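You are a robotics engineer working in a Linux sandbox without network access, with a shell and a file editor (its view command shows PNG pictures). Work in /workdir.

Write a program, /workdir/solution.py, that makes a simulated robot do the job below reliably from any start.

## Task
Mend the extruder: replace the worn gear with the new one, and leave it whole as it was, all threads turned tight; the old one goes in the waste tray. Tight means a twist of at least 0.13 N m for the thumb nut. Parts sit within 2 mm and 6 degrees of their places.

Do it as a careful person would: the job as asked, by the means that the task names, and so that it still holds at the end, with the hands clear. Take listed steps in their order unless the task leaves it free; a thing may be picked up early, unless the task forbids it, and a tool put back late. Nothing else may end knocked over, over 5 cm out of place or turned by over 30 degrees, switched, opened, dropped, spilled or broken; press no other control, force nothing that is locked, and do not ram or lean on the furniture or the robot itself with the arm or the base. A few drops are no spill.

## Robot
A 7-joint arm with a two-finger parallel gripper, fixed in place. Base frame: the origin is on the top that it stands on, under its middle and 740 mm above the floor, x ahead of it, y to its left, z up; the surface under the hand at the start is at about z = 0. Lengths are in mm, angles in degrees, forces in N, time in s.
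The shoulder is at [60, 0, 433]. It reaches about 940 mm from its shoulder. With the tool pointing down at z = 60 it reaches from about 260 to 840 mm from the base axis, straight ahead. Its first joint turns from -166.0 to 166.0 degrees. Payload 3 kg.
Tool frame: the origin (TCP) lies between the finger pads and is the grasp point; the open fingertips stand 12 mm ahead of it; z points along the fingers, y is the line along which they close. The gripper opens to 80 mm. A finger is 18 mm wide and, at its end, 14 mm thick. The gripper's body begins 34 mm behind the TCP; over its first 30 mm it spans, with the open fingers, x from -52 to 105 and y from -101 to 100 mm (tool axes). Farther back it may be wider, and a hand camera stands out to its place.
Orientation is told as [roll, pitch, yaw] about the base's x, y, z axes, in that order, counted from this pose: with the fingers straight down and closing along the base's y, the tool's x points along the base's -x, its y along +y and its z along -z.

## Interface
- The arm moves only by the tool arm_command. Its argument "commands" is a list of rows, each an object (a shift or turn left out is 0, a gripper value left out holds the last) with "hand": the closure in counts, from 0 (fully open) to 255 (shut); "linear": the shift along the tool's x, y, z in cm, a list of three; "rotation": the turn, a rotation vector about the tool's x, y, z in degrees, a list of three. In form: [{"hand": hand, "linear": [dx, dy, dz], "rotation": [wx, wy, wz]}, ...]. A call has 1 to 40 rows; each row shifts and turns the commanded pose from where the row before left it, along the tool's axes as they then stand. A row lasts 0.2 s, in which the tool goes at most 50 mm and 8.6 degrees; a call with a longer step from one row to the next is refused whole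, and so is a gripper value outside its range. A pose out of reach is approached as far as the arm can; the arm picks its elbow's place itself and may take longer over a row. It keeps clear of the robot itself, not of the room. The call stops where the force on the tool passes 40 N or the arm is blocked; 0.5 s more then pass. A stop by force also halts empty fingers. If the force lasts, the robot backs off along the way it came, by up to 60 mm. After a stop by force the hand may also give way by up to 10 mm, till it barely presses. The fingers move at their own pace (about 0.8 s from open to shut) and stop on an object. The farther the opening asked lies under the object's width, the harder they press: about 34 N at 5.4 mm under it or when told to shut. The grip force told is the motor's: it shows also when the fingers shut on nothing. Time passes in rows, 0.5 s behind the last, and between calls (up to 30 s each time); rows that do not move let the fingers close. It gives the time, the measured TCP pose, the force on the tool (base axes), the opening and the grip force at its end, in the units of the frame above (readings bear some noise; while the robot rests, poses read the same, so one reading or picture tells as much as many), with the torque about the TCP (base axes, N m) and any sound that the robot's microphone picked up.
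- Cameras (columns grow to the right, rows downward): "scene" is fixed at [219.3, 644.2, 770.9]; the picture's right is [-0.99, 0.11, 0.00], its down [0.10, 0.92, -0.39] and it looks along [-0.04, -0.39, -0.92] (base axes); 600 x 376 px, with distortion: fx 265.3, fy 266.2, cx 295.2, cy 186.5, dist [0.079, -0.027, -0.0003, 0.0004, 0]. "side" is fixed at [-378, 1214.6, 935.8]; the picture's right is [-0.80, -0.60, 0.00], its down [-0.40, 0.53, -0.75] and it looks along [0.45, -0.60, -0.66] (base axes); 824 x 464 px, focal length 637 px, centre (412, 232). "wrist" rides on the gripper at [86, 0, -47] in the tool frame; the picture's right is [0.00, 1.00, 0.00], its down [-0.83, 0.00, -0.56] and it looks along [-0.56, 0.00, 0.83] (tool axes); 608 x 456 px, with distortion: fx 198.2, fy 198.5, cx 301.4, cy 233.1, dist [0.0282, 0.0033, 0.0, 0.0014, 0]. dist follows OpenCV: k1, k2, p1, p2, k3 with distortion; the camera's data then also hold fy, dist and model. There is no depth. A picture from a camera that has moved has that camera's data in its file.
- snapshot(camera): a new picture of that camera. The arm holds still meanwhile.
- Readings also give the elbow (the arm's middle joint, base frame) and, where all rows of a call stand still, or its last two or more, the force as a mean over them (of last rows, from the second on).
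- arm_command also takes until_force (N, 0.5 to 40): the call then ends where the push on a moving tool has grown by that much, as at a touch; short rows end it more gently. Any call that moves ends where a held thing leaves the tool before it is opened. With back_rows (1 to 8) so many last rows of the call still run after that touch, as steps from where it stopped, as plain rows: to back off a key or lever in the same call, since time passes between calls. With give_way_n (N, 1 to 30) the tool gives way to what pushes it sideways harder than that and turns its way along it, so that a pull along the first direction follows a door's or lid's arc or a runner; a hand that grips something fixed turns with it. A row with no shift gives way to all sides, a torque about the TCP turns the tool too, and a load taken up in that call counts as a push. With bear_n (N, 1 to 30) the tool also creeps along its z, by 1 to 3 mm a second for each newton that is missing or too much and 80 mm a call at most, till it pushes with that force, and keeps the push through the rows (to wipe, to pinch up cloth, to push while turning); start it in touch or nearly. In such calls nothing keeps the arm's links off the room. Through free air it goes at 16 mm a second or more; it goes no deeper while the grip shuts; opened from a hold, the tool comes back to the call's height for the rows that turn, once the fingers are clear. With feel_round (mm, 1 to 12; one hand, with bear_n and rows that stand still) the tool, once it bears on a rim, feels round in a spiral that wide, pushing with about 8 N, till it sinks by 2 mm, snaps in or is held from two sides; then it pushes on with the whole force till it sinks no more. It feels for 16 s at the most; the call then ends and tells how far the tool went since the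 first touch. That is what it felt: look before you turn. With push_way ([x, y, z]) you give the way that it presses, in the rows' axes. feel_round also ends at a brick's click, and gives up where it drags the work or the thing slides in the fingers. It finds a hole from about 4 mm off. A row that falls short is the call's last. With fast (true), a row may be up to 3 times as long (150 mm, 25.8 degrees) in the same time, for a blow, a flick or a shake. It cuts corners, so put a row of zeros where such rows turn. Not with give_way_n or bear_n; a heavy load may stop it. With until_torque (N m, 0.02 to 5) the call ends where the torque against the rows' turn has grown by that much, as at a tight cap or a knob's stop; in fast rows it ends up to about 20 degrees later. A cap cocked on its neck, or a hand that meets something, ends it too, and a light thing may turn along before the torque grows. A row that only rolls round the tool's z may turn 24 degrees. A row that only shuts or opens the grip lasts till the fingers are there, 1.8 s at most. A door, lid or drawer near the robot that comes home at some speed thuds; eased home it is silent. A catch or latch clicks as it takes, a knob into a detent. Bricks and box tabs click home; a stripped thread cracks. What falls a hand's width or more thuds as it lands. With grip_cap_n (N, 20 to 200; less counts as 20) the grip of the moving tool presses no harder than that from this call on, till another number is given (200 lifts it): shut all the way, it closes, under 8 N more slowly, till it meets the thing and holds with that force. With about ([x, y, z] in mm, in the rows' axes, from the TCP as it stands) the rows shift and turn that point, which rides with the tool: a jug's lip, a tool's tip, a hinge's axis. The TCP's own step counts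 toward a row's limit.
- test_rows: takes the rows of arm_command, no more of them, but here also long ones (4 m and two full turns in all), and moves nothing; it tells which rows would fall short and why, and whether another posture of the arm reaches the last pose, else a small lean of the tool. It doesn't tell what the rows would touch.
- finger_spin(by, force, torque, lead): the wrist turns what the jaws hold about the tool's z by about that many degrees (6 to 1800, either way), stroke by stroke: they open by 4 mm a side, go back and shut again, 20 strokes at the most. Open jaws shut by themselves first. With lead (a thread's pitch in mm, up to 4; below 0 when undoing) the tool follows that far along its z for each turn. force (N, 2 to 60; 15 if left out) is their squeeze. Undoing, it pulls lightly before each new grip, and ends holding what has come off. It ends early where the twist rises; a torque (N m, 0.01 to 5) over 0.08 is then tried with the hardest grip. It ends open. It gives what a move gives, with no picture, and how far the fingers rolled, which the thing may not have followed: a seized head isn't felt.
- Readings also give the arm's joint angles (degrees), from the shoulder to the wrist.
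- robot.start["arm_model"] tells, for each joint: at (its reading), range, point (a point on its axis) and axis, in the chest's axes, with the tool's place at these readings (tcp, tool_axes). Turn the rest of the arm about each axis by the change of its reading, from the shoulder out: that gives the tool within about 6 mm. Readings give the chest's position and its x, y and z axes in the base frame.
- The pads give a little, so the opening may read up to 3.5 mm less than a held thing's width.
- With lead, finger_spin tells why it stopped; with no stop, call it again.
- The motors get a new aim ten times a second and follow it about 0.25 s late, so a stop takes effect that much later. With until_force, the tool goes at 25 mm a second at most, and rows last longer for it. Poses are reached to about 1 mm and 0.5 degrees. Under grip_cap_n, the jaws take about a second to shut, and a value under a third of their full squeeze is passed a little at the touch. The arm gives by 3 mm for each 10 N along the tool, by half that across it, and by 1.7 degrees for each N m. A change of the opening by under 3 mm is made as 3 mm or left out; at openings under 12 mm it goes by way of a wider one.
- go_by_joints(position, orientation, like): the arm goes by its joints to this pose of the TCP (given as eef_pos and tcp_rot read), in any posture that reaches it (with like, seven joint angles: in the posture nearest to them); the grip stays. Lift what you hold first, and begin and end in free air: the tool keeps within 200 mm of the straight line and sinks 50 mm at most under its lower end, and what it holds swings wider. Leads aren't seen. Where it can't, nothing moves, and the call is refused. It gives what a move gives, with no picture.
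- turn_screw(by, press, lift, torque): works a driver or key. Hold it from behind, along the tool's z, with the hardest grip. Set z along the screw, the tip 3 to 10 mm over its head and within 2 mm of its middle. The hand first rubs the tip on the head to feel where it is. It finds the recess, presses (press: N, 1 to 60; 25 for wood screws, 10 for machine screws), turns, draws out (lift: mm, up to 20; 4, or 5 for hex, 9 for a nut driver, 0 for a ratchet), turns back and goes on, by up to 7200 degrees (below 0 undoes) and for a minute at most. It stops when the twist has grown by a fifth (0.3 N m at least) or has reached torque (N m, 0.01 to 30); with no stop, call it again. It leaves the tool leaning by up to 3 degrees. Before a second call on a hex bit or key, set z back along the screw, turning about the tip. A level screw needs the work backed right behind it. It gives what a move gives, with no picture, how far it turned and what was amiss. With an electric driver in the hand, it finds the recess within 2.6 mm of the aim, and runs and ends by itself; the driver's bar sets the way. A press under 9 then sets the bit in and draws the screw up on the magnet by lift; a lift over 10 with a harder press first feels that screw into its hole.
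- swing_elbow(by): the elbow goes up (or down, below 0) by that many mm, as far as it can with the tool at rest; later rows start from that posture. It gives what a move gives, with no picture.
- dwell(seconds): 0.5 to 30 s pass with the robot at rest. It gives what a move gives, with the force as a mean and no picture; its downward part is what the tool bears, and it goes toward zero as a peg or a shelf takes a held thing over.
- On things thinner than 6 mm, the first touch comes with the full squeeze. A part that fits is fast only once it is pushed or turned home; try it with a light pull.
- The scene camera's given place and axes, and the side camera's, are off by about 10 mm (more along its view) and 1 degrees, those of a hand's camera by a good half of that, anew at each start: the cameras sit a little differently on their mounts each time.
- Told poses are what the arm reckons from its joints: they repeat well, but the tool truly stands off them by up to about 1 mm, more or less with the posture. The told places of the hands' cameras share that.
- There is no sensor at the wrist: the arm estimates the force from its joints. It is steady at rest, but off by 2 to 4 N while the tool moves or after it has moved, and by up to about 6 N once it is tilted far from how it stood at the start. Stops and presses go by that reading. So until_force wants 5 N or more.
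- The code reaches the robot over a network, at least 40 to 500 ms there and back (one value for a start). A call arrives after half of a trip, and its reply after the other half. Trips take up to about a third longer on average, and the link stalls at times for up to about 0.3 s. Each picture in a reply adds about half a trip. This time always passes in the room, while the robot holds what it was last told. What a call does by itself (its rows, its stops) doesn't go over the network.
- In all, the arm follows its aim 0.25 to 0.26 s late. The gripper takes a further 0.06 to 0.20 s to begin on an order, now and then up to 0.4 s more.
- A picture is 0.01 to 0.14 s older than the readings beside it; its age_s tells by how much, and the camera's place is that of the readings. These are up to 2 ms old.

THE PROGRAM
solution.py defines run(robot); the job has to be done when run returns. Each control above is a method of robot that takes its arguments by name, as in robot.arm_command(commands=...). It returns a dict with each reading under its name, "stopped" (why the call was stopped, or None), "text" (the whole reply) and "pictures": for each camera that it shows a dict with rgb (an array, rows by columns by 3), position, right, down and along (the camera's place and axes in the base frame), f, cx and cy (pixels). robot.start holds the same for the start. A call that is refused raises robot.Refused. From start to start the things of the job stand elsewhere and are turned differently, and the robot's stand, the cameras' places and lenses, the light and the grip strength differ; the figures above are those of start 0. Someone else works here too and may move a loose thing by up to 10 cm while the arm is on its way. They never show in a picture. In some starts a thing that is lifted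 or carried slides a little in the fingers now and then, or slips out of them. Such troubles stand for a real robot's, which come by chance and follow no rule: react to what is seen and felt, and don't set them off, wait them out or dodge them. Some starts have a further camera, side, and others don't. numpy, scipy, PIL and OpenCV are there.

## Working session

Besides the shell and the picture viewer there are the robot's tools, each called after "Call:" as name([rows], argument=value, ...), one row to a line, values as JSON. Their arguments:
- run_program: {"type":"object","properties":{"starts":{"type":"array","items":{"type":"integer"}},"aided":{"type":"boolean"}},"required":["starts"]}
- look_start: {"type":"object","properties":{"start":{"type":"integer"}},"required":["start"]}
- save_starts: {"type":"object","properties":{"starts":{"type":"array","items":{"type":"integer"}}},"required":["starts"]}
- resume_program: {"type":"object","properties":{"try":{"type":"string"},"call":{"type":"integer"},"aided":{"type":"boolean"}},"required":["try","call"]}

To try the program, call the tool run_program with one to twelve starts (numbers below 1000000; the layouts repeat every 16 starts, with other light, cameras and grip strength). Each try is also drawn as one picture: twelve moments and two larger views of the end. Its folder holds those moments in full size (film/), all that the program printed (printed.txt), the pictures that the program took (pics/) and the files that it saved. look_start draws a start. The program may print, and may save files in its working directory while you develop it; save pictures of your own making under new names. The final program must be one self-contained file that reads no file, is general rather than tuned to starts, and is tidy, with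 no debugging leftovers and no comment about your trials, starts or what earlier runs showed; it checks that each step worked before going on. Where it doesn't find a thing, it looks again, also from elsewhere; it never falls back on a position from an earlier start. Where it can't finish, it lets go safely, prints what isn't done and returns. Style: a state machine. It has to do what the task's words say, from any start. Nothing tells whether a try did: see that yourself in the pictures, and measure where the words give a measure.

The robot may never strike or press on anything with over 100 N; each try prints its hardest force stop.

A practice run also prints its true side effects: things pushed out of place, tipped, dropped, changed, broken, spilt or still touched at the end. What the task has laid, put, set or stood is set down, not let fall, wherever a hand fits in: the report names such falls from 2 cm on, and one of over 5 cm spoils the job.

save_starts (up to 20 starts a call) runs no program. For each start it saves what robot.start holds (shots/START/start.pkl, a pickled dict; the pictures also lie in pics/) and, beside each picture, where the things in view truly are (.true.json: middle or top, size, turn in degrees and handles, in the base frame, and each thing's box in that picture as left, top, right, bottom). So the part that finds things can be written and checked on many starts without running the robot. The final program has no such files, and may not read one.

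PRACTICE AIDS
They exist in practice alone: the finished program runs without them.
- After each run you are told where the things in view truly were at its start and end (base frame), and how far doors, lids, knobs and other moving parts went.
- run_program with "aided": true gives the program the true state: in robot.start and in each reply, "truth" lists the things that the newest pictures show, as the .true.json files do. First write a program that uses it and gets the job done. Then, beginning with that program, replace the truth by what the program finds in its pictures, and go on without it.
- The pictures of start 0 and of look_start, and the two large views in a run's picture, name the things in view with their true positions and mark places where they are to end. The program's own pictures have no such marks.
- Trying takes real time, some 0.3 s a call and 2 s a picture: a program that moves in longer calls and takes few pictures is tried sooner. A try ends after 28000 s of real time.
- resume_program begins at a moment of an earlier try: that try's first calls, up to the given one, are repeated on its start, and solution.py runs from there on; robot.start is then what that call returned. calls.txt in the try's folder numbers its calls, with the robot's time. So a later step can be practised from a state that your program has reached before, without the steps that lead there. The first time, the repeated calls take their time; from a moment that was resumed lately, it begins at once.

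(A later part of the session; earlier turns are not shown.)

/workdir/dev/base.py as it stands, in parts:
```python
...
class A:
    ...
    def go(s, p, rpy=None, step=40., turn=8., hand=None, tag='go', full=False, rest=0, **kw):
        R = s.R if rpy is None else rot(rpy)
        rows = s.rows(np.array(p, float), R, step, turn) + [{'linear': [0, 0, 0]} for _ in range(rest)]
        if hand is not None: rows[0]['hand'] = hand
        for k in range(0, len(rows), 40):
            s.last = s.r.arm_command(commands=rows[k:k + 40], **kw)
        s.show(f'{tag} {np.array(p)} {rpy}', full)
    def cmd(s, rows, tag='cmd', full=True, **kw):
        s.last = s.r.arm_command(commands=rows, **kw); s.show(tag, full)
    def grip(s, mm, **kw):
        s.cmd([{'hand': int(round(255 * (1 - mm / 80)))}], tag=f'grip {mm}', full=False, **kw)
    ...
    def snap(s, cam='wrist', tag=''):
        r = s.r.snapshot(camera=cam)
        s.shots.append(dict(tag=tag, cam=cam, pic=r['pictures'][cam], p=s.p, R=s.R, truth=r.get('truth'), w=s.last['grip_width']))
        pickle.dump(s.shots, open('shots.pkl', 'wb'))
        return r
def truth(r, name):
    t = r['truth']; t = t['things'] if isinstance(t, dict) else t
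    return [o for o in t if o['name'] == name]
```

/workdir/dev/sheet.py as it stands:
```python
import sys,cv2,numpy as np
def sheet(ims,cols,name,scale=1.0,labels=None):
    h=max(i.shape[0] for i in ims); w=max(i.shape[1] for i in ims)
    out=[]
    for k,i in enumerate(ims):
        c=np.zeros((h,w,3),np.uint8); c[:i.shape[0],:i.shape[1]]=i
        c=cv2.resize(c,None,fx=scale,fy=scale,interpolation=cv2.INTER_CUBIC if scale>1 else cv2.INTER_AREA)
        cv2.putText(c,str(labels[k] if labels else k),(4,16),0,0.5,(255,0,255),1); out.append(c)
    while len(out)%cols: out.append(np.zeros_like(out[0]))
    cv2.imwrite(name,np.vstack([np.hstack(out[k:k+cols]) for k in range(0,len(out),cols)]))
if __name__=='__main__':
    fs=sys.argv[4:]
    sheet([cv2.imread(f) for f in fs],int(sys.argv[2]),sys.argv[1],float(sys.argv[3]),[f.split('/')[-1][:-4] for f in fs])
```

View /workdir/v/a.png

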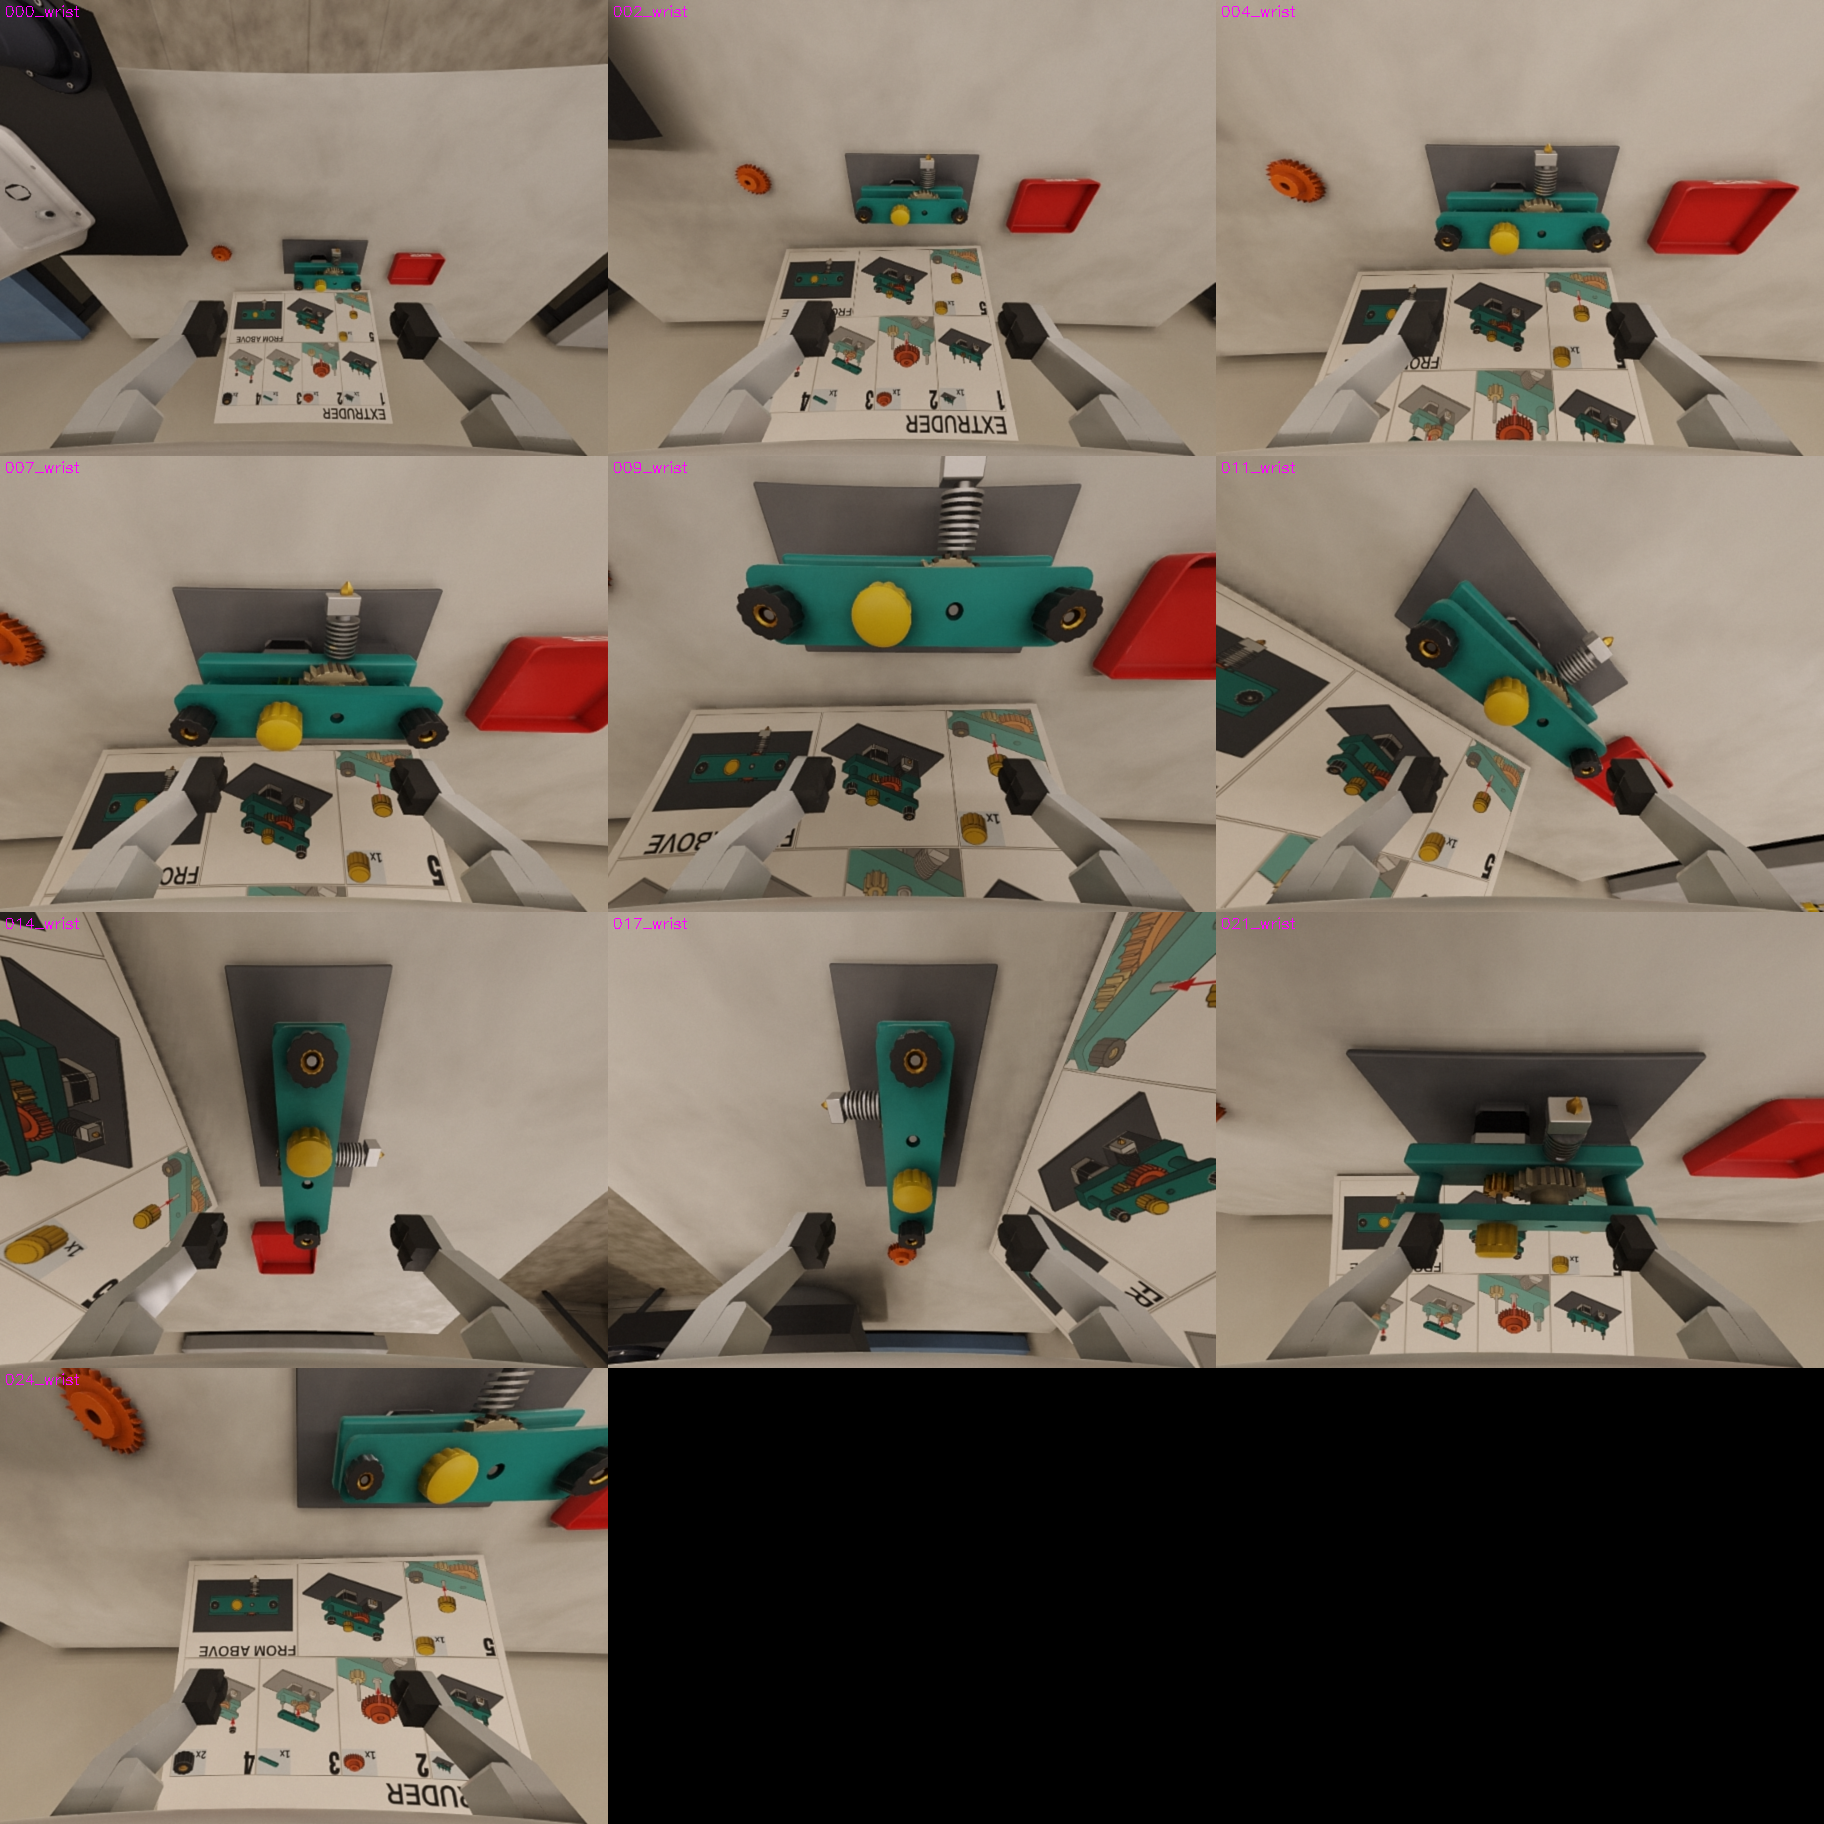

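```bash
cd /workdir; cat > dev/e2.py <<'EOF'
def run(robot):
    a = A(robot)
    k = np.array(truth(robot.start, 'feed knob')[0]['centre'])
    a.go([k[0], k[1], 200], [0,0,90], hand=128)
    for d in (0.03,0.03,0.03,0.03,0.03,0.05,0.05,0.1,0.1,-0.05,-0.05,-0.05,-0.1,-0.1):
        a.cmd([{'linear':[d,0,0]}], tag=f'dx {d*10}', full=False)
    for i in range(3): a.go([k[0], k[1], 200], [0,0,90])
    a.go([k[0], k[1], 130], [0,0,90], rest=3)
    a.go([k[0], k[1], 130], [0,0,90], rest=3)
    a.go([k[0], k[1], 110], [0,0,90], step=5, rest=3)
    a.go([k[0], k[1], 110], [0,0,90], step=5)
    a.snap()
    a.grip(0); a.snap()
    for i in range(10):
        a.cmd([{'linear':[0,0,-0.2]}], tag='up', full=(i==0))
        if len(a.last['text'].split('\n'))>12: print(a.last['text'])
    a.go(a.p+[0,0,30]); r=a.snap(); print(truth(r,'feed knob'))
    a.go([k[0]+60, k[1], 150],[0,0,0]); a.snap()
EOF
cat dev/base.py dev/e2.py > solution.py
```

```text
(no output)
```

Call:
run_program(starts=[0], aided=true)

```text
start 0: the program ran to its end; ended at 45 s after 39 calls; force stops 0; side effects: ex knob is still touched; picture: runs/003_start0/film.png
truly, at the start (base frame, mm): new gear middle [220.0, 251.0, 11.0], turned 8.0 degrees; gear cover middle [234.0, 525.0, 91.0], turned -90.0 degrees; thumb nut middle [234.0, 591.0, 102.0], turned -90.0 degrees; thumb nut middle [234.0, 459.0, 102.0], turned -90.0 degrees; feed knob middle [234.0, 509.0, 105.0], turned -90.0 degrees; worn gear middle [234.0, 543.0, 75.0], turned -82.0 degrees; scrap top [264.0, 775.0, 4.0], turned -90.0 degrees; geared extruder middle [229.0, 525.0, 53.0], turned -90.0 degrees
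truly, at the end (base frame, mm): new gear middle [220.0, 251.0, 11.0], turned 8.0 degrees; gear cover middle [234.0, 525.0, 91.0], turned -90.0 degrees; thumb nut middle [234.0, 591.0, 102.0], turned -90.0 degrees; thumb nut middle [234.0, 459.0, 102.0], turned -90.0 degrees; feed knob middle [294.0, 509.0, 143.0], turned -180.0 degrees; worn gear middle [234.0, 543.0, 75.0], turned -82.0 degrees; scrap top [264.0, 775.0, 4.0], turned -90.0 degrees; geared extruder middle [229.0, 525.0, 53.0], turned -90.0 degrees; leaflet middle [463.0, 469.0, 133.0], turned -88.0 degrees; waste tray middle [264.0, 775.0, 13.0], turned -90.0 degrees
None []
up t 30.6 p [233.7, 508.9, 110.2] r [0.1, 0.0, 90.0] F [-3.0, 2.9, -4.2] T [-0.03, -0.06, -0.06] w 25.0 34.4 stop None []
time_s: 30.6
eef_pos: [233.7, 508.9, 110.2]
tcp_rot: [0.1, 0.0, 90.0]
wrist_force: [-3.0, 2.9, -4.2]
torque: [-0.03, -0.06, -0.06]
grip_width: 25.0
finger_force: 34.4
joint angles: [45.0, 36.8, 22.4, 125.1, -34.0, 24.0, 4.9]
elbow: [215.0, 198.9, 640.0]
joints allow a turn about the tool's z of: [180.0, -230.0]
chest position: [0.2, 0.0, 433.1]
chest axes: [[1.0, 0.0, 0.0], [0.0, 1.0, -0.0001], [0.0, 0.0001, 1.0]]
up t 31.6 p [233.9, 508.6, 113.5] r [0.0, 0.0, 90.0] F [-0.8, 0.6, -0.8] T [-0.03, -0.06, -0.01] w 25.0 33.9 stop None []
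time_s: 31.6
eef_pos: [233.9, 508.6, 113.5]
tcp_rot: [0.0, 0.0, 90.0]
wrist_force: [-0.8, 0.6, -0.8]
torque: [-0.03, -0.06, -0.01]
grip_width: 25.0
finger_force: 33.9
joint angles: [44.8, 36.3, 22.7, 125.3, -33.8, 24.3, 4.8]
elbow: [213.9, 198.0, 642.8]
joints allow a turn about the tool's z of: [180.0, -230.0]
chest position: [0.2, 0.0, 433.1]
chest axes: [[1.0, 0.0, 0.0], [0.0, 1.0, 0.0], [0.0, 0.0, 1.0]]
heard: pop
up t 32.6 p [233.8, 509.0, 115.8] r [0.0, 0.0, 90.0] F [-0.2, 0.4, -0.7] T [-0.09, -0.13, -0.02] w 25.0 33.7 stop None []
up t 33.6 p [233.8, 508.9, 117.8] r [0.0, 0.0, 90.0] F [0.0, 0.0, -0.7] T [-0.03, -0.21, 0.08] w 25.0 33.5 stop None []
up t 34.6 p [234.0, 509.0, 120.1] r [-0.1, 0.0, 90.0] F [0.4, -0.1, -0.3] T [-0.07, -0.14, 0.16] w 25.0 33.6 stop None []
up t 35.6 p [233.8, 508.7, 121.4] r [0.0, 0.0, 90.0] F [0.1, -0.2, -0.4] T [-0.08, -0.18, 0.11] w 25.0 34.0 stop None []
up t 36.6 p [233.7, 508.8, 123.7] r [-0.1, 0.0, 90.0] F [-0.2, -0.7, -0.6] T [-0.05, -0.19, 0.01] w 25.0 34.0 stop None []
up t 37.6 p [233.7, 508.8, 126.0] r [0.0, 0.0, 90.0] F [-0.3, -0.5, -0.5] T [-0.09, -0.26, -0.06] w 25.0 33.7 stop None []
up t 38.6 p [233.8, 508.6, 128.6] r [-0.1, 0.0, 90.0] F [-0.3, 0.1, -0.4] T [-0.14, -0.14, -0.1] w 25.0 33.9 stop None []
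up t 39.6 p [233.7, 508.7, 129.7] r [0.0, 0.0, 90.0] F [-0.1, 0.0, -0.3] T [-0.09, -0.1, -0.12] w 25.0 33.8 stop None []
go [233.7 508.7 159.7] None t 40.6 p [234.2, 508.6, 160.9] r [-0.1, 0.0, 90.0] F [-0.5, 0.2, 0.5] T [-0.01, -0.11, -0.07] w 25.0 33.6 stop None []
[{'name': 'feed knob', 'centre': [234.0, 509.0, 155.0], 'size': [26.0, 26.0, 17.0], 'yaw': -90.0, 'tilt': 0, 'foot_top_z': [146.0, 163.0]}]
go [294. 509. 150.] [0, 0, 0] t 44.2 p [293.9, 509.0, 148.8] r [0.3, 0.4, 0.2] F [-1.7, -0.3, 0.3] T [-0.05, -0.27, 0.12] w 25.0 34.2 stop None []
```

```bash
cd /workdir; d=$(ls -d runs/* | tail -1); echo $d; cut -c1-220 $d/printed.txt | grep -v -e '^chest' -e '^elbow' -e '^time_s' -e '^eef_pos' -e '^tcp_rot' -e '^wrist_force' -e '^torque' -e '^grip_width' -e '^finger_force'; python3 dev/sheet.py v/a.png 2 1 $(ls $d/pics/*wrist.png | tail -n +2)
```

```text
runs/003_start0
go [234. 509. 200.] [0, 0, 90] t 3.1 p [234.6, 509.3, 199.5] r [0.0, -0.1, 90.3] F [-0.2, 0.1, 1.9] T [0.11, -0.19, -0.04] w 40.0 0.1 stop None []
dx 0.3 t 4.1 p [234.5, 509.2, 199.5] r [-0.1, -0.1, 90.0] F [-0.1, -0.2, 2.0] T [0.15, -0.17, -0.01] w 40.0 0.0 stop None []
dx 0.3 t 5.1 p [234.5, 509.2, 199.4] r [-0.1, -0.1, 90.0] F [-0.1, -0.3, 2.0] T [0.14, -0.19, 0.01] w 40.0 0.0 stop None []
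dx 0.3 t 6.1 p [234.4, 508.1, 199.4] r [-0.1, -0.1, 90.0] F [0.4, 0.2, 2.0] T [0.12, -0.13, 0.01] w 40.0 0.0 stop None []
dx 0.3 t 7.1 p [234.3, 508.2, 199.4] r [0.0, -0.1, 90.0] F [0.4, 0.2, 1.9] T [0.12, -0.15, 0.0] w 40.0 0.0 stop None []
dx 0.3 t 8.2 p [234.4, 508.2, 199.4] r [-0.1, -0.1, 90.0] F [0.3, 0.2, 1.9] T [0.12, -0.17, 0.0] w 40.0 0.1 stop None []
dx 0.5 t 9.2 p [234.5, 507.3, 199.4] r [-0.1, -0.1, 90.0] F [0.4, 0.3, 1.9] T [0.06, -0.14, 0.02] w 40.0 0.1 stop None []
dx 0.5 t 10.2 p [234.4, 507.3, 199.4] r [-0.1, -0.1, 90.0] F [0.4, 0.3, 1.9] T [0.09, -0.11, 0.02] w 40.0 0.1 stop None []
dx 1.0 t 11.2 p [234.2, 506.1, 199.5] r [-0.1, -0.1, 90.0] F [0.6, 0.4, 2.0] T [0.08, -0.11, 0.02] w 40.0 0.1 stop None []
dx 1.0 t 12.2 p [234.2, 505.4, 199.4] r [-0.1, -0.1, 90.0] F [0.7, 0.8, 1.8] T [0.03, -0.08, 0.06] w 40.0 0.0 stop None []
dx -0.5 t 13.2 p [234.1, 505.4, 199.4] r [-0.1, -0.1, 90.0] F [0.7, 0.8, 1.8] T [0.02, -0.09, 0.03] w 40.0 0.1 stop None []
dx -0.5 t 14.2 p [234.1, 505.4, 199.4] r [-0.1, -0.1, 90.0] F [0.7, 0.8, 1.8] T [0.03, -0.09, 0.06] w 40.0 0.0 stop None []
dx -0.5 t 15.2 p [234.1, 506.1, 199.3] r [0.0, -0.1, 90.0] F [0.3, 0.0, 1.7] T [0.09, -0.15, 0.1] w 40.0 0.0 stop None []
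dx -1.0 t 16.3 p [234.1, 507.1, 199.2] r [0.0, -0.1, 90.0] F [0.3, -0.2, 1.8] T [0.07, -0.1, 0.08] w 40.0 0.1 stop None []
dx -1.0 t 17.3 p [234.4, 508.1, 199.3] r [0.0, -0.1, 90.0] F [-0.2, -0.5, 1.8] T [0.09, -0.18, 0.1] w 40.0 0.0 stop None []
go [234. 509. 200.] [0, 0, 90] t 18.3 p [233.5, 509.3, 200.1] r [-0.1, -0.1, 90.0] F [0.7, 0.0, 1.1] T [-0.02, -0.05, 0.07] w 40.0 0.0 stop None []
go [234. 509. 200.] [0, 0, 90] t 19.3 p [234.5, 509.1, 200.1] r [0.0, -0.1, 90.0] F [0.3, -0.1, 1.1] T [-0.03, -0.13, 0.07] w 40.0 0.1 stop None []
go [234. 509. 200.] [0, 0, 90] t 20.3 p [233.3, 508.4, 200.0] r [0.0, 0.4, 90.0] F [0.3, 0.1, 0.7] T [-0.05, -0.14, 0.08] w 40.0 0.1 stop None []
go [234. 509. 130.] [0, 0, 90] t 22.1 p [234.6, 508.8, 129.8] r [0.0, 0.0, 90.0] F [-0.8, -0.1, 1.5] T [0.06, -0.21, -0.02] w 40.0 0.1 stop None []
go [234. 509. 130.] [0, 0, 90] t 23.7 p [233.4, 509.9, 130.0] r [0.0, 0.0, 90.0] F [-0.3, -0.6, 1.5] T [0.11, -0.16, -0.02] w 40.0 0.1 stop None []
go [234. 509. 110.] [0, 0, 90] t 26.1 p [234.1, 508.9, 110.3] r [0.0, 0.0, 90.0] F [-1.0, 0.7, 1.1] T [-0.13, -0.14, -0.04] w 40.0 0.0 stop None []
go [234. 509. 110.] [0, 0, 90] t 27.1 p [234.1, 508.9, 110.2] r [0.0, 0.0, 90.0] F [-1.0, 0.7, 1.1] T [-0.13, -0.15, -0.03] w 40.0 0.1 stop None []
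grip 0 t 29.0 p [233.7, 509.0, 110.2] r [0.0, 0.0, 90.0] F [-2.9, 0.3, 1.2] T [-0.07, -0.05, -0.07] w 25.0 34.1 stop None []
up t 30.6 p [233.7, 508.9, 110.2] r [0.1, 0.0, 90.0] F [-3.0, 2.9, -4.2] T [-0.03, -0.06, -0.06] w 25.0 34.4 stop None []
joint angles: [45.0, 36.8, 22.4, 125.1, -34.0, 24.0, 4.9]
joints allow a turn about the tool's z of: [180.0, -230.0]
up t 31.6 p [233.9, 508.6, 113.5] r [0.0, 0.0, 90.0] F [-0.8, 0.6, -0.8] T [-0.03, -0.06, -0.01] w 25.0 33.9 stop None []
joint angles: [44.8, 36.3, 22.7, 125.3, -33.8, 24.3, 4.8]
joints allow a turn about the tool's z of: [180.0, -230.0]
heard: pop
up t 32.6 p [233.8, 509.0, 115.8] r [0.0, 0.0, 90.0] F [-0.2, 0.4, -0.7] T [-0.09, -0.13, -0.02] w 25.0 33.7 stop None []
up t 33.6 p [233.8, 508.9, 117.8] r [0.0, 0.0, 90.0] F [0.0, 0.0, -0.7] T [-0.03, -0.21, 0.08] w 25.0 33.5 stop None []
up t 34.6 p [234.0, 509.0, 120.1] r [-0.1, 0.0, 90.0] F [0.4, -0.1, -0.3] T [-0.07, -0.14, 0.16] w 25.0 33.6 stop None []
up t 35.6 p [233.8, 508.7, 121.4] r [0.0, 0.0, 90.0] F [0.1, -0.2, -0.4] T [-0.08, -0.18, 0.11] w 25.0 34.0 stop None []
up t 36.6 p [233.7, 508.8, 123.7] r [-0.1, 0.0, 90.0] F [-0.2, -0.7, -0.6] T [-0.05, -0.19, 0.01] w 25.0 34.0 stop None []
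up t 37.6 p [233.7, 508.8, 126.0] r [0.0, 0.0, 90.0] F [-0.3, -0.5, -0.5] T [-0.09, -0.26, -0.06] w 25.0 33.7 stop None []
up t 38.6 p [233.8, 508.6, 128.6] r [-0.1, 0.0, 90.0] F [-0.3, 0.1, -0.4] T [-0.14, -0.14, -0.1] w 25.0 33.9 stop None []
up t 39.6 p [233.7, 508.7, 129.7] r [0.0, 0.0, 90.0] F [-0.1, 0.0, -0.3] T [-0.09, -0.1, -0.12] w 25.0 33.8 stop None []
go [233.7 508.7 159.7] None t 40.6 p [234.2, 508.6, 160.9] r [-0.1, 0.0, 90.0] F [-0.5, 0.2, 0.5] T [-0.01, -0.11, -0.07] w 25.0 33.6 stop None []
[{'name': 'feed knob', 'centre': [234.0, 509.0, 155.0], 'size': [26.0, 26.0, 17.0], 'yaw': -90.0, 'tilt': 0, 'foot_top_z': [146.0, 163.0]}]
go [294. 509. 150.] [0, 0, 0] t 44.2 p [293.9, 509.0, 148.8] r [0.3, 0.4, 0.2] F [-1.7, -0.3, 0.3] T [-0.05, -0.27, 0.12] w 25.0 34.2 stop None []
```

View /workdir/v/a.png

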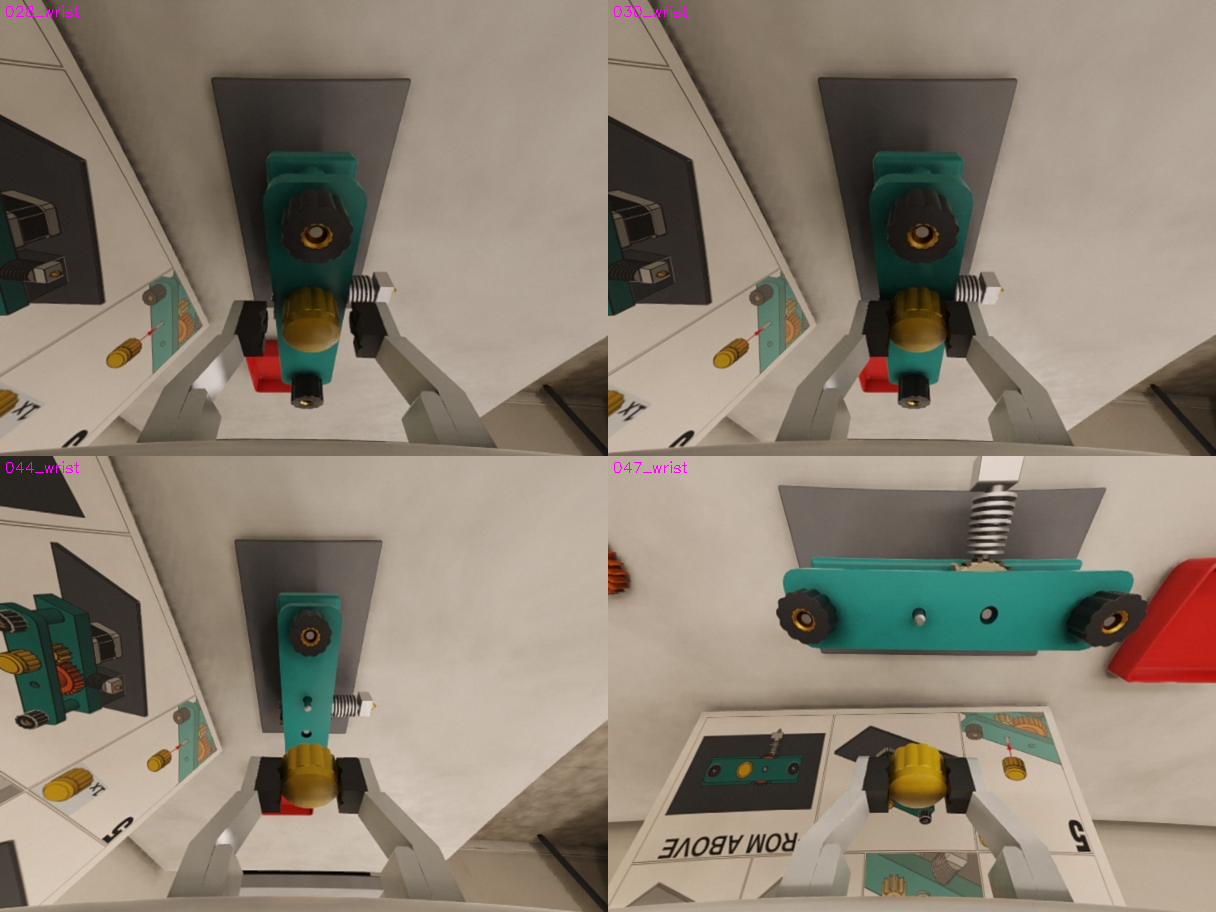

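```bash
cd /workdir; cat > dev/base.py <<'EOF'
import math, time, pickle
import numpy as np, cv2
from scipy.spatial.transform import Rotation as Ro
np.set_printoptions(precision=2, suppress=True, linewidth=200)
DOWN = np.diag([-1., 1., -1.])
def rot(rpy): return Ro.from_euler('xyz', rpy, degrees=True).as_matrix() @ DOWN
def log(*a):
    with open('log.txt', 'a') as f: print(*a, file=f)
STD = {'time_s','eef_pos','tcp_rot','wrist_force','torque','grip_width','finger_force','joint angles','elbow','chest position','chest axes','stopped','text','truth','pictures',"joints allow a turn about the tool's z of"}
class A:
    def __init__(s, robot):
        s.r = robot; s.last = robot.start; s.n = 0; s.shots = []
        s.sync()
    def sync(s): s.cp, s.cR = s.p, s.R
    @property
    def p(s): return np.array(s.last['eef_pos'], float)
    @property
    def R(s): return rot(s.last['tcp_rot'])
    def show(s, tag):
        l = s.last
        extra = {k: v for k, v in l.items() if k not in STD}
        log(f'#{s.n}', tag, '| t', l['time_s'], 'p', l['eef_pos'], 'r', l['tcp_rot'], 'F', l['wrist_force'], 'T', l['torque'], 'w', l['grip_width'], l['finger_force'], l['stopped'] or '', extra or '')
    def rows(s, p, R, step=40., turn=8.):
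        p0, R0 = s.cp, s.cR
        rv = Ro.from_matrix(R0.T @ R).as_rotvec()
        n = max(1, math.ceil(np.linalg.norm(p - p0) / step), math.ceil(np.degrees(np.linalg.norm(rv)) / turn))
        out = []
        for i in range(n):
            Ri = R0 @ Ro.from_rotvec(rv * i / n).as_matrix()
            out.append({'linear': (Ri.T @ (p - p0) / n / 10).tolist(), 'rotation': np.degrees(rv / n).tolist()})
        return out
    def go(s, p, rpy=None, step=40., turn=8., hand=None, tag='go', rest=0, **kw):
        R = s.cR if rpy is None else rot(rpy)
        rows = s.rows(np.array(p, float), R, step, turn) + [{'linear': [0, 0, 0]} for _ in range(rest)]
        if hand is not None: rows[0]['hand'] = int(round(255 * (1 - hand / 80)))
        for k in range(0, len(rows), 40):
            s.last = s.r.arm_command(commands=rows[k:k + 40], **kw); s.n += 1
        s.cp, s.cR = np.array(p, float), R
        if s.last['stopped'] or np.linalg.norm(s.p - s.cp) > 8: s.sync()
        s.show(f'{tag} {np.array(p)} {rpy} {kw or ""}')
    def cmd(s, rows, tag='cmd', sync=False, **kw):
        s.last = s.r.arm_command(commands=rows, **kw); s.n += 1; s.show(f'{tag} {kw or ""}')
        if sync or s.last['stopped']: s.sync()
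        else:
            for r in rows:
                s.cp = s.cp + s.cR @ np.array(r.get('linear', [0, 0, 0])) * 10
                s.cR = s.cR @ Ro.from_rotvec(r.get('rotation', [0, 0, 0]), degrees=True).as_matrix()
    def grip(s, mm, **kw):
        s.cmd([{'hand': int(round(255 * (1 - mm / 80)))}], tag=f'grip {mm}', **kw)
    def call(s, name, **kw):
        s.last = getattr(s.r, name)(**kw); s.n += 1; s.show(f'{name} {kw}'); s.sync()
    def snap(s, cam='wrist', tag='', see=None):
        r = s.r.snapshot(camera=cam); s.n += 1
        s.shots.append(dict(tag=tag, cam=cam, pic=r['pictures'][cam], p=s.p, R=s.R, truth=r.get('truth'), w=s.last['grip_width']))
        pickle.dump(s.shots, open('shots.pkl', 'wb'))
        log(f'#{s.n} snap', cam, tag, [(o['centre'], o['yaw'], o['tilt']) for o in truth(r, see)] if see else '')
        return r
def truth(r, name):
    return [o for o in r['truth'] if o['name'] == name]
EOF
cat > dev/e3.py <<'EOF'
def run(robot):
    a = A(robot)
    a.go([234, 509, 130], [0,0,90], hand=40)
    a.go([234, 509, 110], step=5); a.grip(0)
    a.go([234, 509, 120], step=2); a.go([234, 509, 150])
    a.go([100, 600, 150]); a.go([100, 600, 22])
    a.go([100, 600, 8], step=2, until_force=6)
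    a.grip(40); a.go([100, 600, 60]); a.snap(see='feed knob')
    a.go([100, 600, 150]); a.go([234, 591, 150]); a.go([234, 591, 130], hand=34)
    a.go([234, 591, 109.5], step=5); a.snap(see='thumb nut')
    a.grip(0); a.snap(see='thumb nut')
    for i in range(8):
        a.call('finger_spin', by=-360, lead=-1.0, force=30)
        a.snap(see='thumb nut')
        if a.last['finger_force'] > 5: break
    a.go(a.p + [0,0,30], step=5); a.snap(see='thumb nut')
EOF
cat > dev/last.sh <<'EOF'
#!/bin/bash
d=$(ls -d runs/* | tail -1); echo $d
EOF
chmod +x dev/last.sh; cat dev/base.py dev/e3.py > solution.py
```

```text
(no output)
```

Call:
run_program(starts=[0], aided=true)

```text
start 0: the program ran to its end; ended at 231 s after 34 calls; force stops 0; side effects: ex nut0 is still touched; picture: runs/004_start0/film.png
truly, at the start (base frame, mm): new gear middle [220.0, 251.0, 11.0], turned 8.0 degrees; gear cover middle [234.0, 525.0, 91.0], turned -90.0 degrees; thumb nut middle [234.0, 591.0, 102.0], turned -90.0 degrees; thumb nut middle [234.0, 459.0, 102.0], turned -90.0 degrees; feed knob middle [234.0, 509.0, 105.0], turned -90.0 degrees; worn gear middle [234.0, 543.0, 75.0], turned -82.0 degrees; scrap top [264.0, 775.0, 4.0], turned -90.0 degrees; geared extruder middle [229.0, 525.0, 53.0], turned -90.0 degrees
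truly, at the end (base frame, mm): new gear middle [220.0, 251.0, 11.0], turned 8.0 degrees; gear cover middle [234.0, 525.0, 91.0], turned -90.0 degrees; thumb nut middle [233.0, 591.0, 144.0], turned 118.0 degrees; thumb nut middle [234.0, 459.0, 102.0], turned -90.0 degrees; feed knob middle [100.0, 600.0, 9.0], turned -90.0 degrees; worn gear middle [234.0, 544.0, 75.0], turned -82.0 degrees; scrap top [264.0, 775.0, 4.0], turned -90.0 degrees; geared extruder middle [228.0, 525.0, 53.0], turned -90.0 degrees; waste tray middle [264.0, 775.0, 13.0], turned -90.0 degrees; leaflet middle [463.0, 469.0, 133.0], turned -88.0 degrees
```

```bash
cd /workdir; d=$(dev/last.sh); cat $d/log.txt; cat $d/printed.txt
```

```text
#1 go [234 509 130] [0, 0, 90]  | t 3.1 p [234.4, 509.0, 129.9] r [0.0, 0.2, 90.1] F [0.5, -0.4, 1.7] T [0.17, -0.12, -0.02] w 40.0 0.1  
#2 go [234 509 110] None  | t 4.7 p [234.6, 509.1, 109.6] r [-0.1, 0.1, 89.9] F [0.0, 0.5, 2.1] T [-0.14, -0.09, 0.11] w 40.0 0.1  
#3 grip 0  | t 6.1 p [233.5, 509.1, 109.7] r [0.0, 0.1, 89.9] F [-2.1, 0.2, 2.2] T [-0.13, 0.04, 0.11] w 25.0 34.3  {'mean force': [-1.13, 0.31, 2.18]}
#4 go [234 509 120] None  | t 7.9 p [234.0, 509.4, 119.4] r [-0.1, 0.1, 89.9] F [-0.3, 0.3, -0.6] T [0.03, -0.1, 0.01] w 25.0 33.8  {'heard': 'pop'}
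#5 go [234 509 150] None  | t 8.9 p [233.3, 508.6, 150.0] r [-0.1, 0.1, 89.9] F [0.1, -0.5, 0.2] T [0.01, -0.1, 0.04] w 25.0 33.6  
#6 go [100 600 150] None  | t 10.7 p [100.4, 600.4, 150.0] r [-0.2, 0.2, 89.8] F [-0.6, -1.0, -0.7] T [0.12, -0.14, -0.08] w 25.0 33.6  
#7 go [100 600  22] None  | t 12.3 p [99.6, 600.4, 21.8] r [-0.2, 0.0, 89.9] F [0.3, -0.5, -0.2] T [-0.08, -0.04, 0.06] w 25.0 34.1  
#8 go [100 600   8] None {'until_force': 6} | t 14.5 p [100.0, 600.8, 13.9] r [-0.1, 0.1, 89.9] F [0.0, -1.4, 1.3] T [0.15, -0.16, -0.02] w 25.0 34.4 stopped in row 7: the force on the tool changed by as much as was asked; the commanded pose now lies on the row's line, as far along as the tool got {'stopped in row 7': "the force on the tool changed by as much as was asked; the commanded pose now lies on the row's line, as far along as the tool got"}
#9 grip 40  | t 15.9 p [99.9, 600.0, 13.6] r [-0.1, 0.1, 89.9] F [0.1, -0.8, 0.6] T [0.12, -0.18, -0.06] w 40.0 0.0  {'mean force': [0.04, -0.85, 0.72]}
#10 go [100 600  60] None  | t 17.3 p [100.8, 599.1, 60.0] r [-0.2, 0.1, 89.8] F [-2.9, 1.4, -0.6] T [-0.16, -0.23, 0.01] w 40.0 0.1  
#11 snap wrist  [([100.0, 600.0, 9.0], -90.0, 0)]
#12 go [100 600 150] None  | t 19.2 p [100.2, 599.1, 150.1] r [-0.1, 0.0, 89.9] F [-0.1, -0.6, -0.8] T [0.03, -0.06, 0.02] w 40.0 0.0  
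#13 go [234 591 150] None  | t 20.8 p [234.7, 590.2, 149.3] r [0.0, 0.1, 89.9] F [-1.4, -0.1, 0.9] T [0.03, -0.16, -0.01] w 40.0 0.0  
#14 go [234 591 130] None  | t 22.3 p [234.1, 590.1, 129.0] r [-0.1, 0.1, 89.9] F [0.4, 0.0, 0.9] T [0.03, 0.08, 0.08] w 34.0 0.0  
#15 go [234.  591.  109.5] None  | t 24.1 p [234.4, 590.6, 108.5] r [-0.1, 0.1, 89.9] F [-0.2, 0.0, 1.5] T [-0.07, 0.03, 0.07] w 34.0 0.1  
#16 snap wrist  [([234.0, 591.0, 102.0], -90.0, 0), ([234.0, 459.0, 102.0], -90.0, 0)]
#17 grip 0  | t 25.9 p [233.8, 590.8, 108.5] r [-0.1, 0.1, 89.9] F [-2.5, -0.1, 1.2] T [-0.1, 0.09, 0.07] w 21.4 33.8  {'mean force': [-1.42, -0.08, 1.35]}
#18 snap wrist  [([234.0, 591.0, 103.0], -90.0, 0), ([234.0, 459.0, 102.0], -90.0, 0)]
#19 finger_spin {'by': -360, 'lead': -1.0, 'force': 30} | t 50.4 p [233.6, 591.4, 109.8] r [-0.1, 0.2, -90.2] F [-1.2, -0.7, 1.8] T [0.07, -0.1, 0.09] w 33.4 0.0  {'mean force': [-1.33, -0.73, 1.81], 'fingers rolled': -360.0, 'strokes': 3}
#20 snap wrist  [([234.0, 591.0, 103.0], -90.0, 0), ([234.0, 459.0, 102.0], -90.0, 0)]
#21 finger_spin {'by': -360, 'lead': -1.0, 'force': 30} | t 81.9 p [233.7, 591.0, 110.9] r [-0.5, -0.2, -89.8] F [-0.5, 0.1, 0.7] T [-0.03, -0.21, 0.0] w 34.3 0.0  {'mean force': [-0.38, 0.13, 0.66], 'fingers rolled': -360.0, 'strokes': 3}
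#22 snap wrist  [([234.0, 591.0, 104.0], -90.0, 0), ([234.0, 459.0, 102.0], -90.0, 0)]
#23 finger_spin {'by': -360, 'lead': -1.0, 'force': 30} | t 114.0 p [233.4, 591.3, 112.1] r [-0.1, -0.6, -89.5] F [-2.0, -1.3, -0.1] T [0.1, -0.32, 0.05] w 34.3 0.1  {'mean force': [-1.88, -1.32, -0.04], 'fingers rolled': -360.0, 'strokes': 3}
#24 snap wrist  [([234.0, 591.0, 105.0], -90.0, 0), ([234.0, 459.0, 102.0], -90.0, 0)]
#25 finger_spin {'by': -360, 'lead': -1.0, 'force': 30} | t 146.2 p [232.8, 591.5, 113.5] r [0.4, -0.4, -89.0] F [-0.1, -1.1, 0.3] T [0.06, -0.15, -0.13] w 34.2 0.0  {'mean force': [-0.06, -1.04, 0.35], 'fingers rolled': -360.0, 'strokes': 3}
#26 snap wrist  [([233.0, 591.0, 106.0], -91.0, 0), ([234.0, 459.0, 102.0], -90.0, 0)]
#27 finger_spin {'by': -360, 'lead': -1.0, 'force': 30} | t 178.7 p [232.9, 591.5, 114.8] r [0.7, -0.4, -88.6] F [-0.8, 0.6, -0.3] T [-0.06, -0.17, -0.05] w 34.2 0.1  {'mean force': [-0.79, 0.65, -0.31], 'fingers rolled': -360.0, 'strokes': 3}
#28 snap wrist  [([233.0, 591.0, 107.0], -91.0, 0), ([234.0, 459.0, 102.0], -90.0, 0)]
#29 finger_spin {'by': -360, 'lead': -1.0, 'force': 30} | t 210.7 p [232.7, 591.1, 116.4] r [1.2, -0.1, -88.2] F [-1.2, -1.4, 0.6] T [0.25, -0.15, 0.02] w 34.2 0.0  {'mean force': [-1.1, -1.36, 0.57], 'fingers rolled': -360.0, 'strokes': 3}
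#30 snap wrist  [([233.0, 591.0, 108.0], -92.0, 0), ([234.0, 459.0, 102.0], -90.0, 0)]
#31 finger_spin {'by': -360, 'lead': -1.0, 'force': 30} | t 228.2 p [232.5, 591.1, 121.8] r [1.4, -0.4, -58.3] F [-0.2, -0.1, -0.1] T [0.09, -0.17, -0.05] w 21.1 29.5 it has come off its thread and is still held {'fingers rolled': -210.0, 'strokes': 2}
#32 snap wrist  [([233.0, 591.0, 114.0], 118.0, 3), ([234.0, 459.0, 102.0], -90.0, 0)]
#33 go [232.5 591.1 151.8] None  | t 230.9 p [232.6, 590.6, 151.8] r [1.4, -0.4, -58.3] F [-1.8, -1.8, -0.8] T [0.16, -0.27, -0.12] w 21.1 29.8  
#34 snap wrist  [([233.0, 591.0, 144.0], 118.0, 3), ([234.0, 459.0, 102.0], -90.0, 0)]
```

```bash
cd /workdir; cat > dev/e4.py <<'EOF'
def run(robot):
    a = A(robot)
    a.cmd([{'linear':[0,0,0]}])
    # wrist stands at yaw 302
    a.go([234,591,150],[0,0,200]); a.go([234,591,150],[0,0,90]); a.snap(see='thumb nut')
    a.go([100, 670, 150]); a.go([100, 670, 24])
    a.go([100, 670, 8], step=2, until_force=6)
    a.grip(40); a.go([100, 670, 60]); a.snap(see='thumb nut')
    a.go([100, 670, 150]); a.go([234, 459, 150]); a.go([234, 459, 130], hand=34)
    a.go([234, 459, 109], step=5)
    a.call('finger_spin', by=-1800, lead=-1.0, force=30); a.snap(see='thumb nut')
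    a.go([234,459,a.p[2]],[0,0,a.last['tcp_rot'][2]])
    a.call('finger_spin', by=-1800, lead=-1.0, force=30); a.snap(see='thumb nut')
    a.go(a.p + [0,0,30], step=5); a.snap(see='thumb nut')
    y = a.last['tcp_rot'][2]; y = y+360 if y < -20 else y
    a.go([234,459,150],[0,0,(y+90)/2]); a.go([234,459,150],[0,0,90]); a.snap(see='thumb nut')
    a.go([100, 530, 150]); a.go([100, 530, 24])
    a.go([100, 530, 8], step=2, until_force=6)
    a.grip(50); a.go([100, 530, 60]); a.snap(see='thumb nut')
    a.go([100, 530, 150]); a.go([274, 525, 140],[0,0,0]); a.snap(see='gear cover')
    a.go([234, 525, 130],[0,0,90]); a.snap()
    a.go([234, 525, 100], step=5); a.snap()
    a.grip(0); a.snap(see='gear cover')
    for z in (104,108,112,116,122,130): a.go([234,525,z], step=1)
    a.snap(see='gear cover')
    a.go([234,525,150]); a.go([30,560,150]); a.go([30,560,20]); a.go([30,560,5], step=2, until_force=6)
    a.snap(see='gear cover'); a.grip(50); a.go([30,560,150]); a.snap(see='gear cover')
    a.go([284,530,125],[0,0,0]); a.snap(see='worn gear')
    a.go([224,530,125],[0,0,0]); a.snap(see='worn gear')
    a.go([234,543,125],[0,0,90]); a.snap(see='worn gear')
    a.go([234,583,125],[0,0,90]); a.snap(see='worn gear')
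EOF
cat dev/base.py dev/e4.py > solution.py
```

```text
(no output)
```

Call:
resume_program(try="004_start0", call=33, aided=true)

```text
start 0: the program ran to its end; ended at 460 s after 63 calls; force stops 2, the hardest at 54 N; side effects: ex body was pushed out of place; picture: runs/005_start0/film.png
truly, at the start (base frame, mm): new gear middle [220.0, 251.0, 11.0], turned 8.0 degrees; gear cover middle [234.0, 525.0, 91.0], turned -90.0 degrees; thumb nut middle [234.0, 591.0, 102.0], turned -90.0 degrees; thumb nut middle [234.0, 459.0, 102.0], turned -90.0 degrees; feed knob middle [234.0, 509.0, 105.0], turned -90.0 degrees; worn gear middle [234.0, 543.0, 75.0], turned -82.0 degrees; scrap top [264.0, 775.0, 4.0], turned -90.0 degrees; geared extruder middle [229.0, 525.0, 53.0], turned -90.0 degrees
truly, at the end (base frame, mm): new gear middle [220.0, 251.0, 11.0], turned 8.0 degrees; gear cover middle [30.0, 562.0, 91.0], turned -90.0 degrees; thumb nut middle [127.0, 672.0, 7.0], turned -92.0 degrees; thumb nut middle [30.0, 496.0, 108.0], turned -58.0 degrees; feed knob middle [105.0, 600.0, 9.0], turned -90.0 degrees; worn gear middle [30.0, 580.0, 75.0], turned -82.0 degrees; scrap top [264.0, 775.0, 4.0], turned -90.0 degrees; waste tray middle [264.0, 775.0, 13.0], turned -90.0 degrees; geared extruder middle [25.0, 562.0, 53.0], turned -90.0 degrees; leaflet middle [463.0, 469.0, 133.0], turned -88.0 degrees
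```

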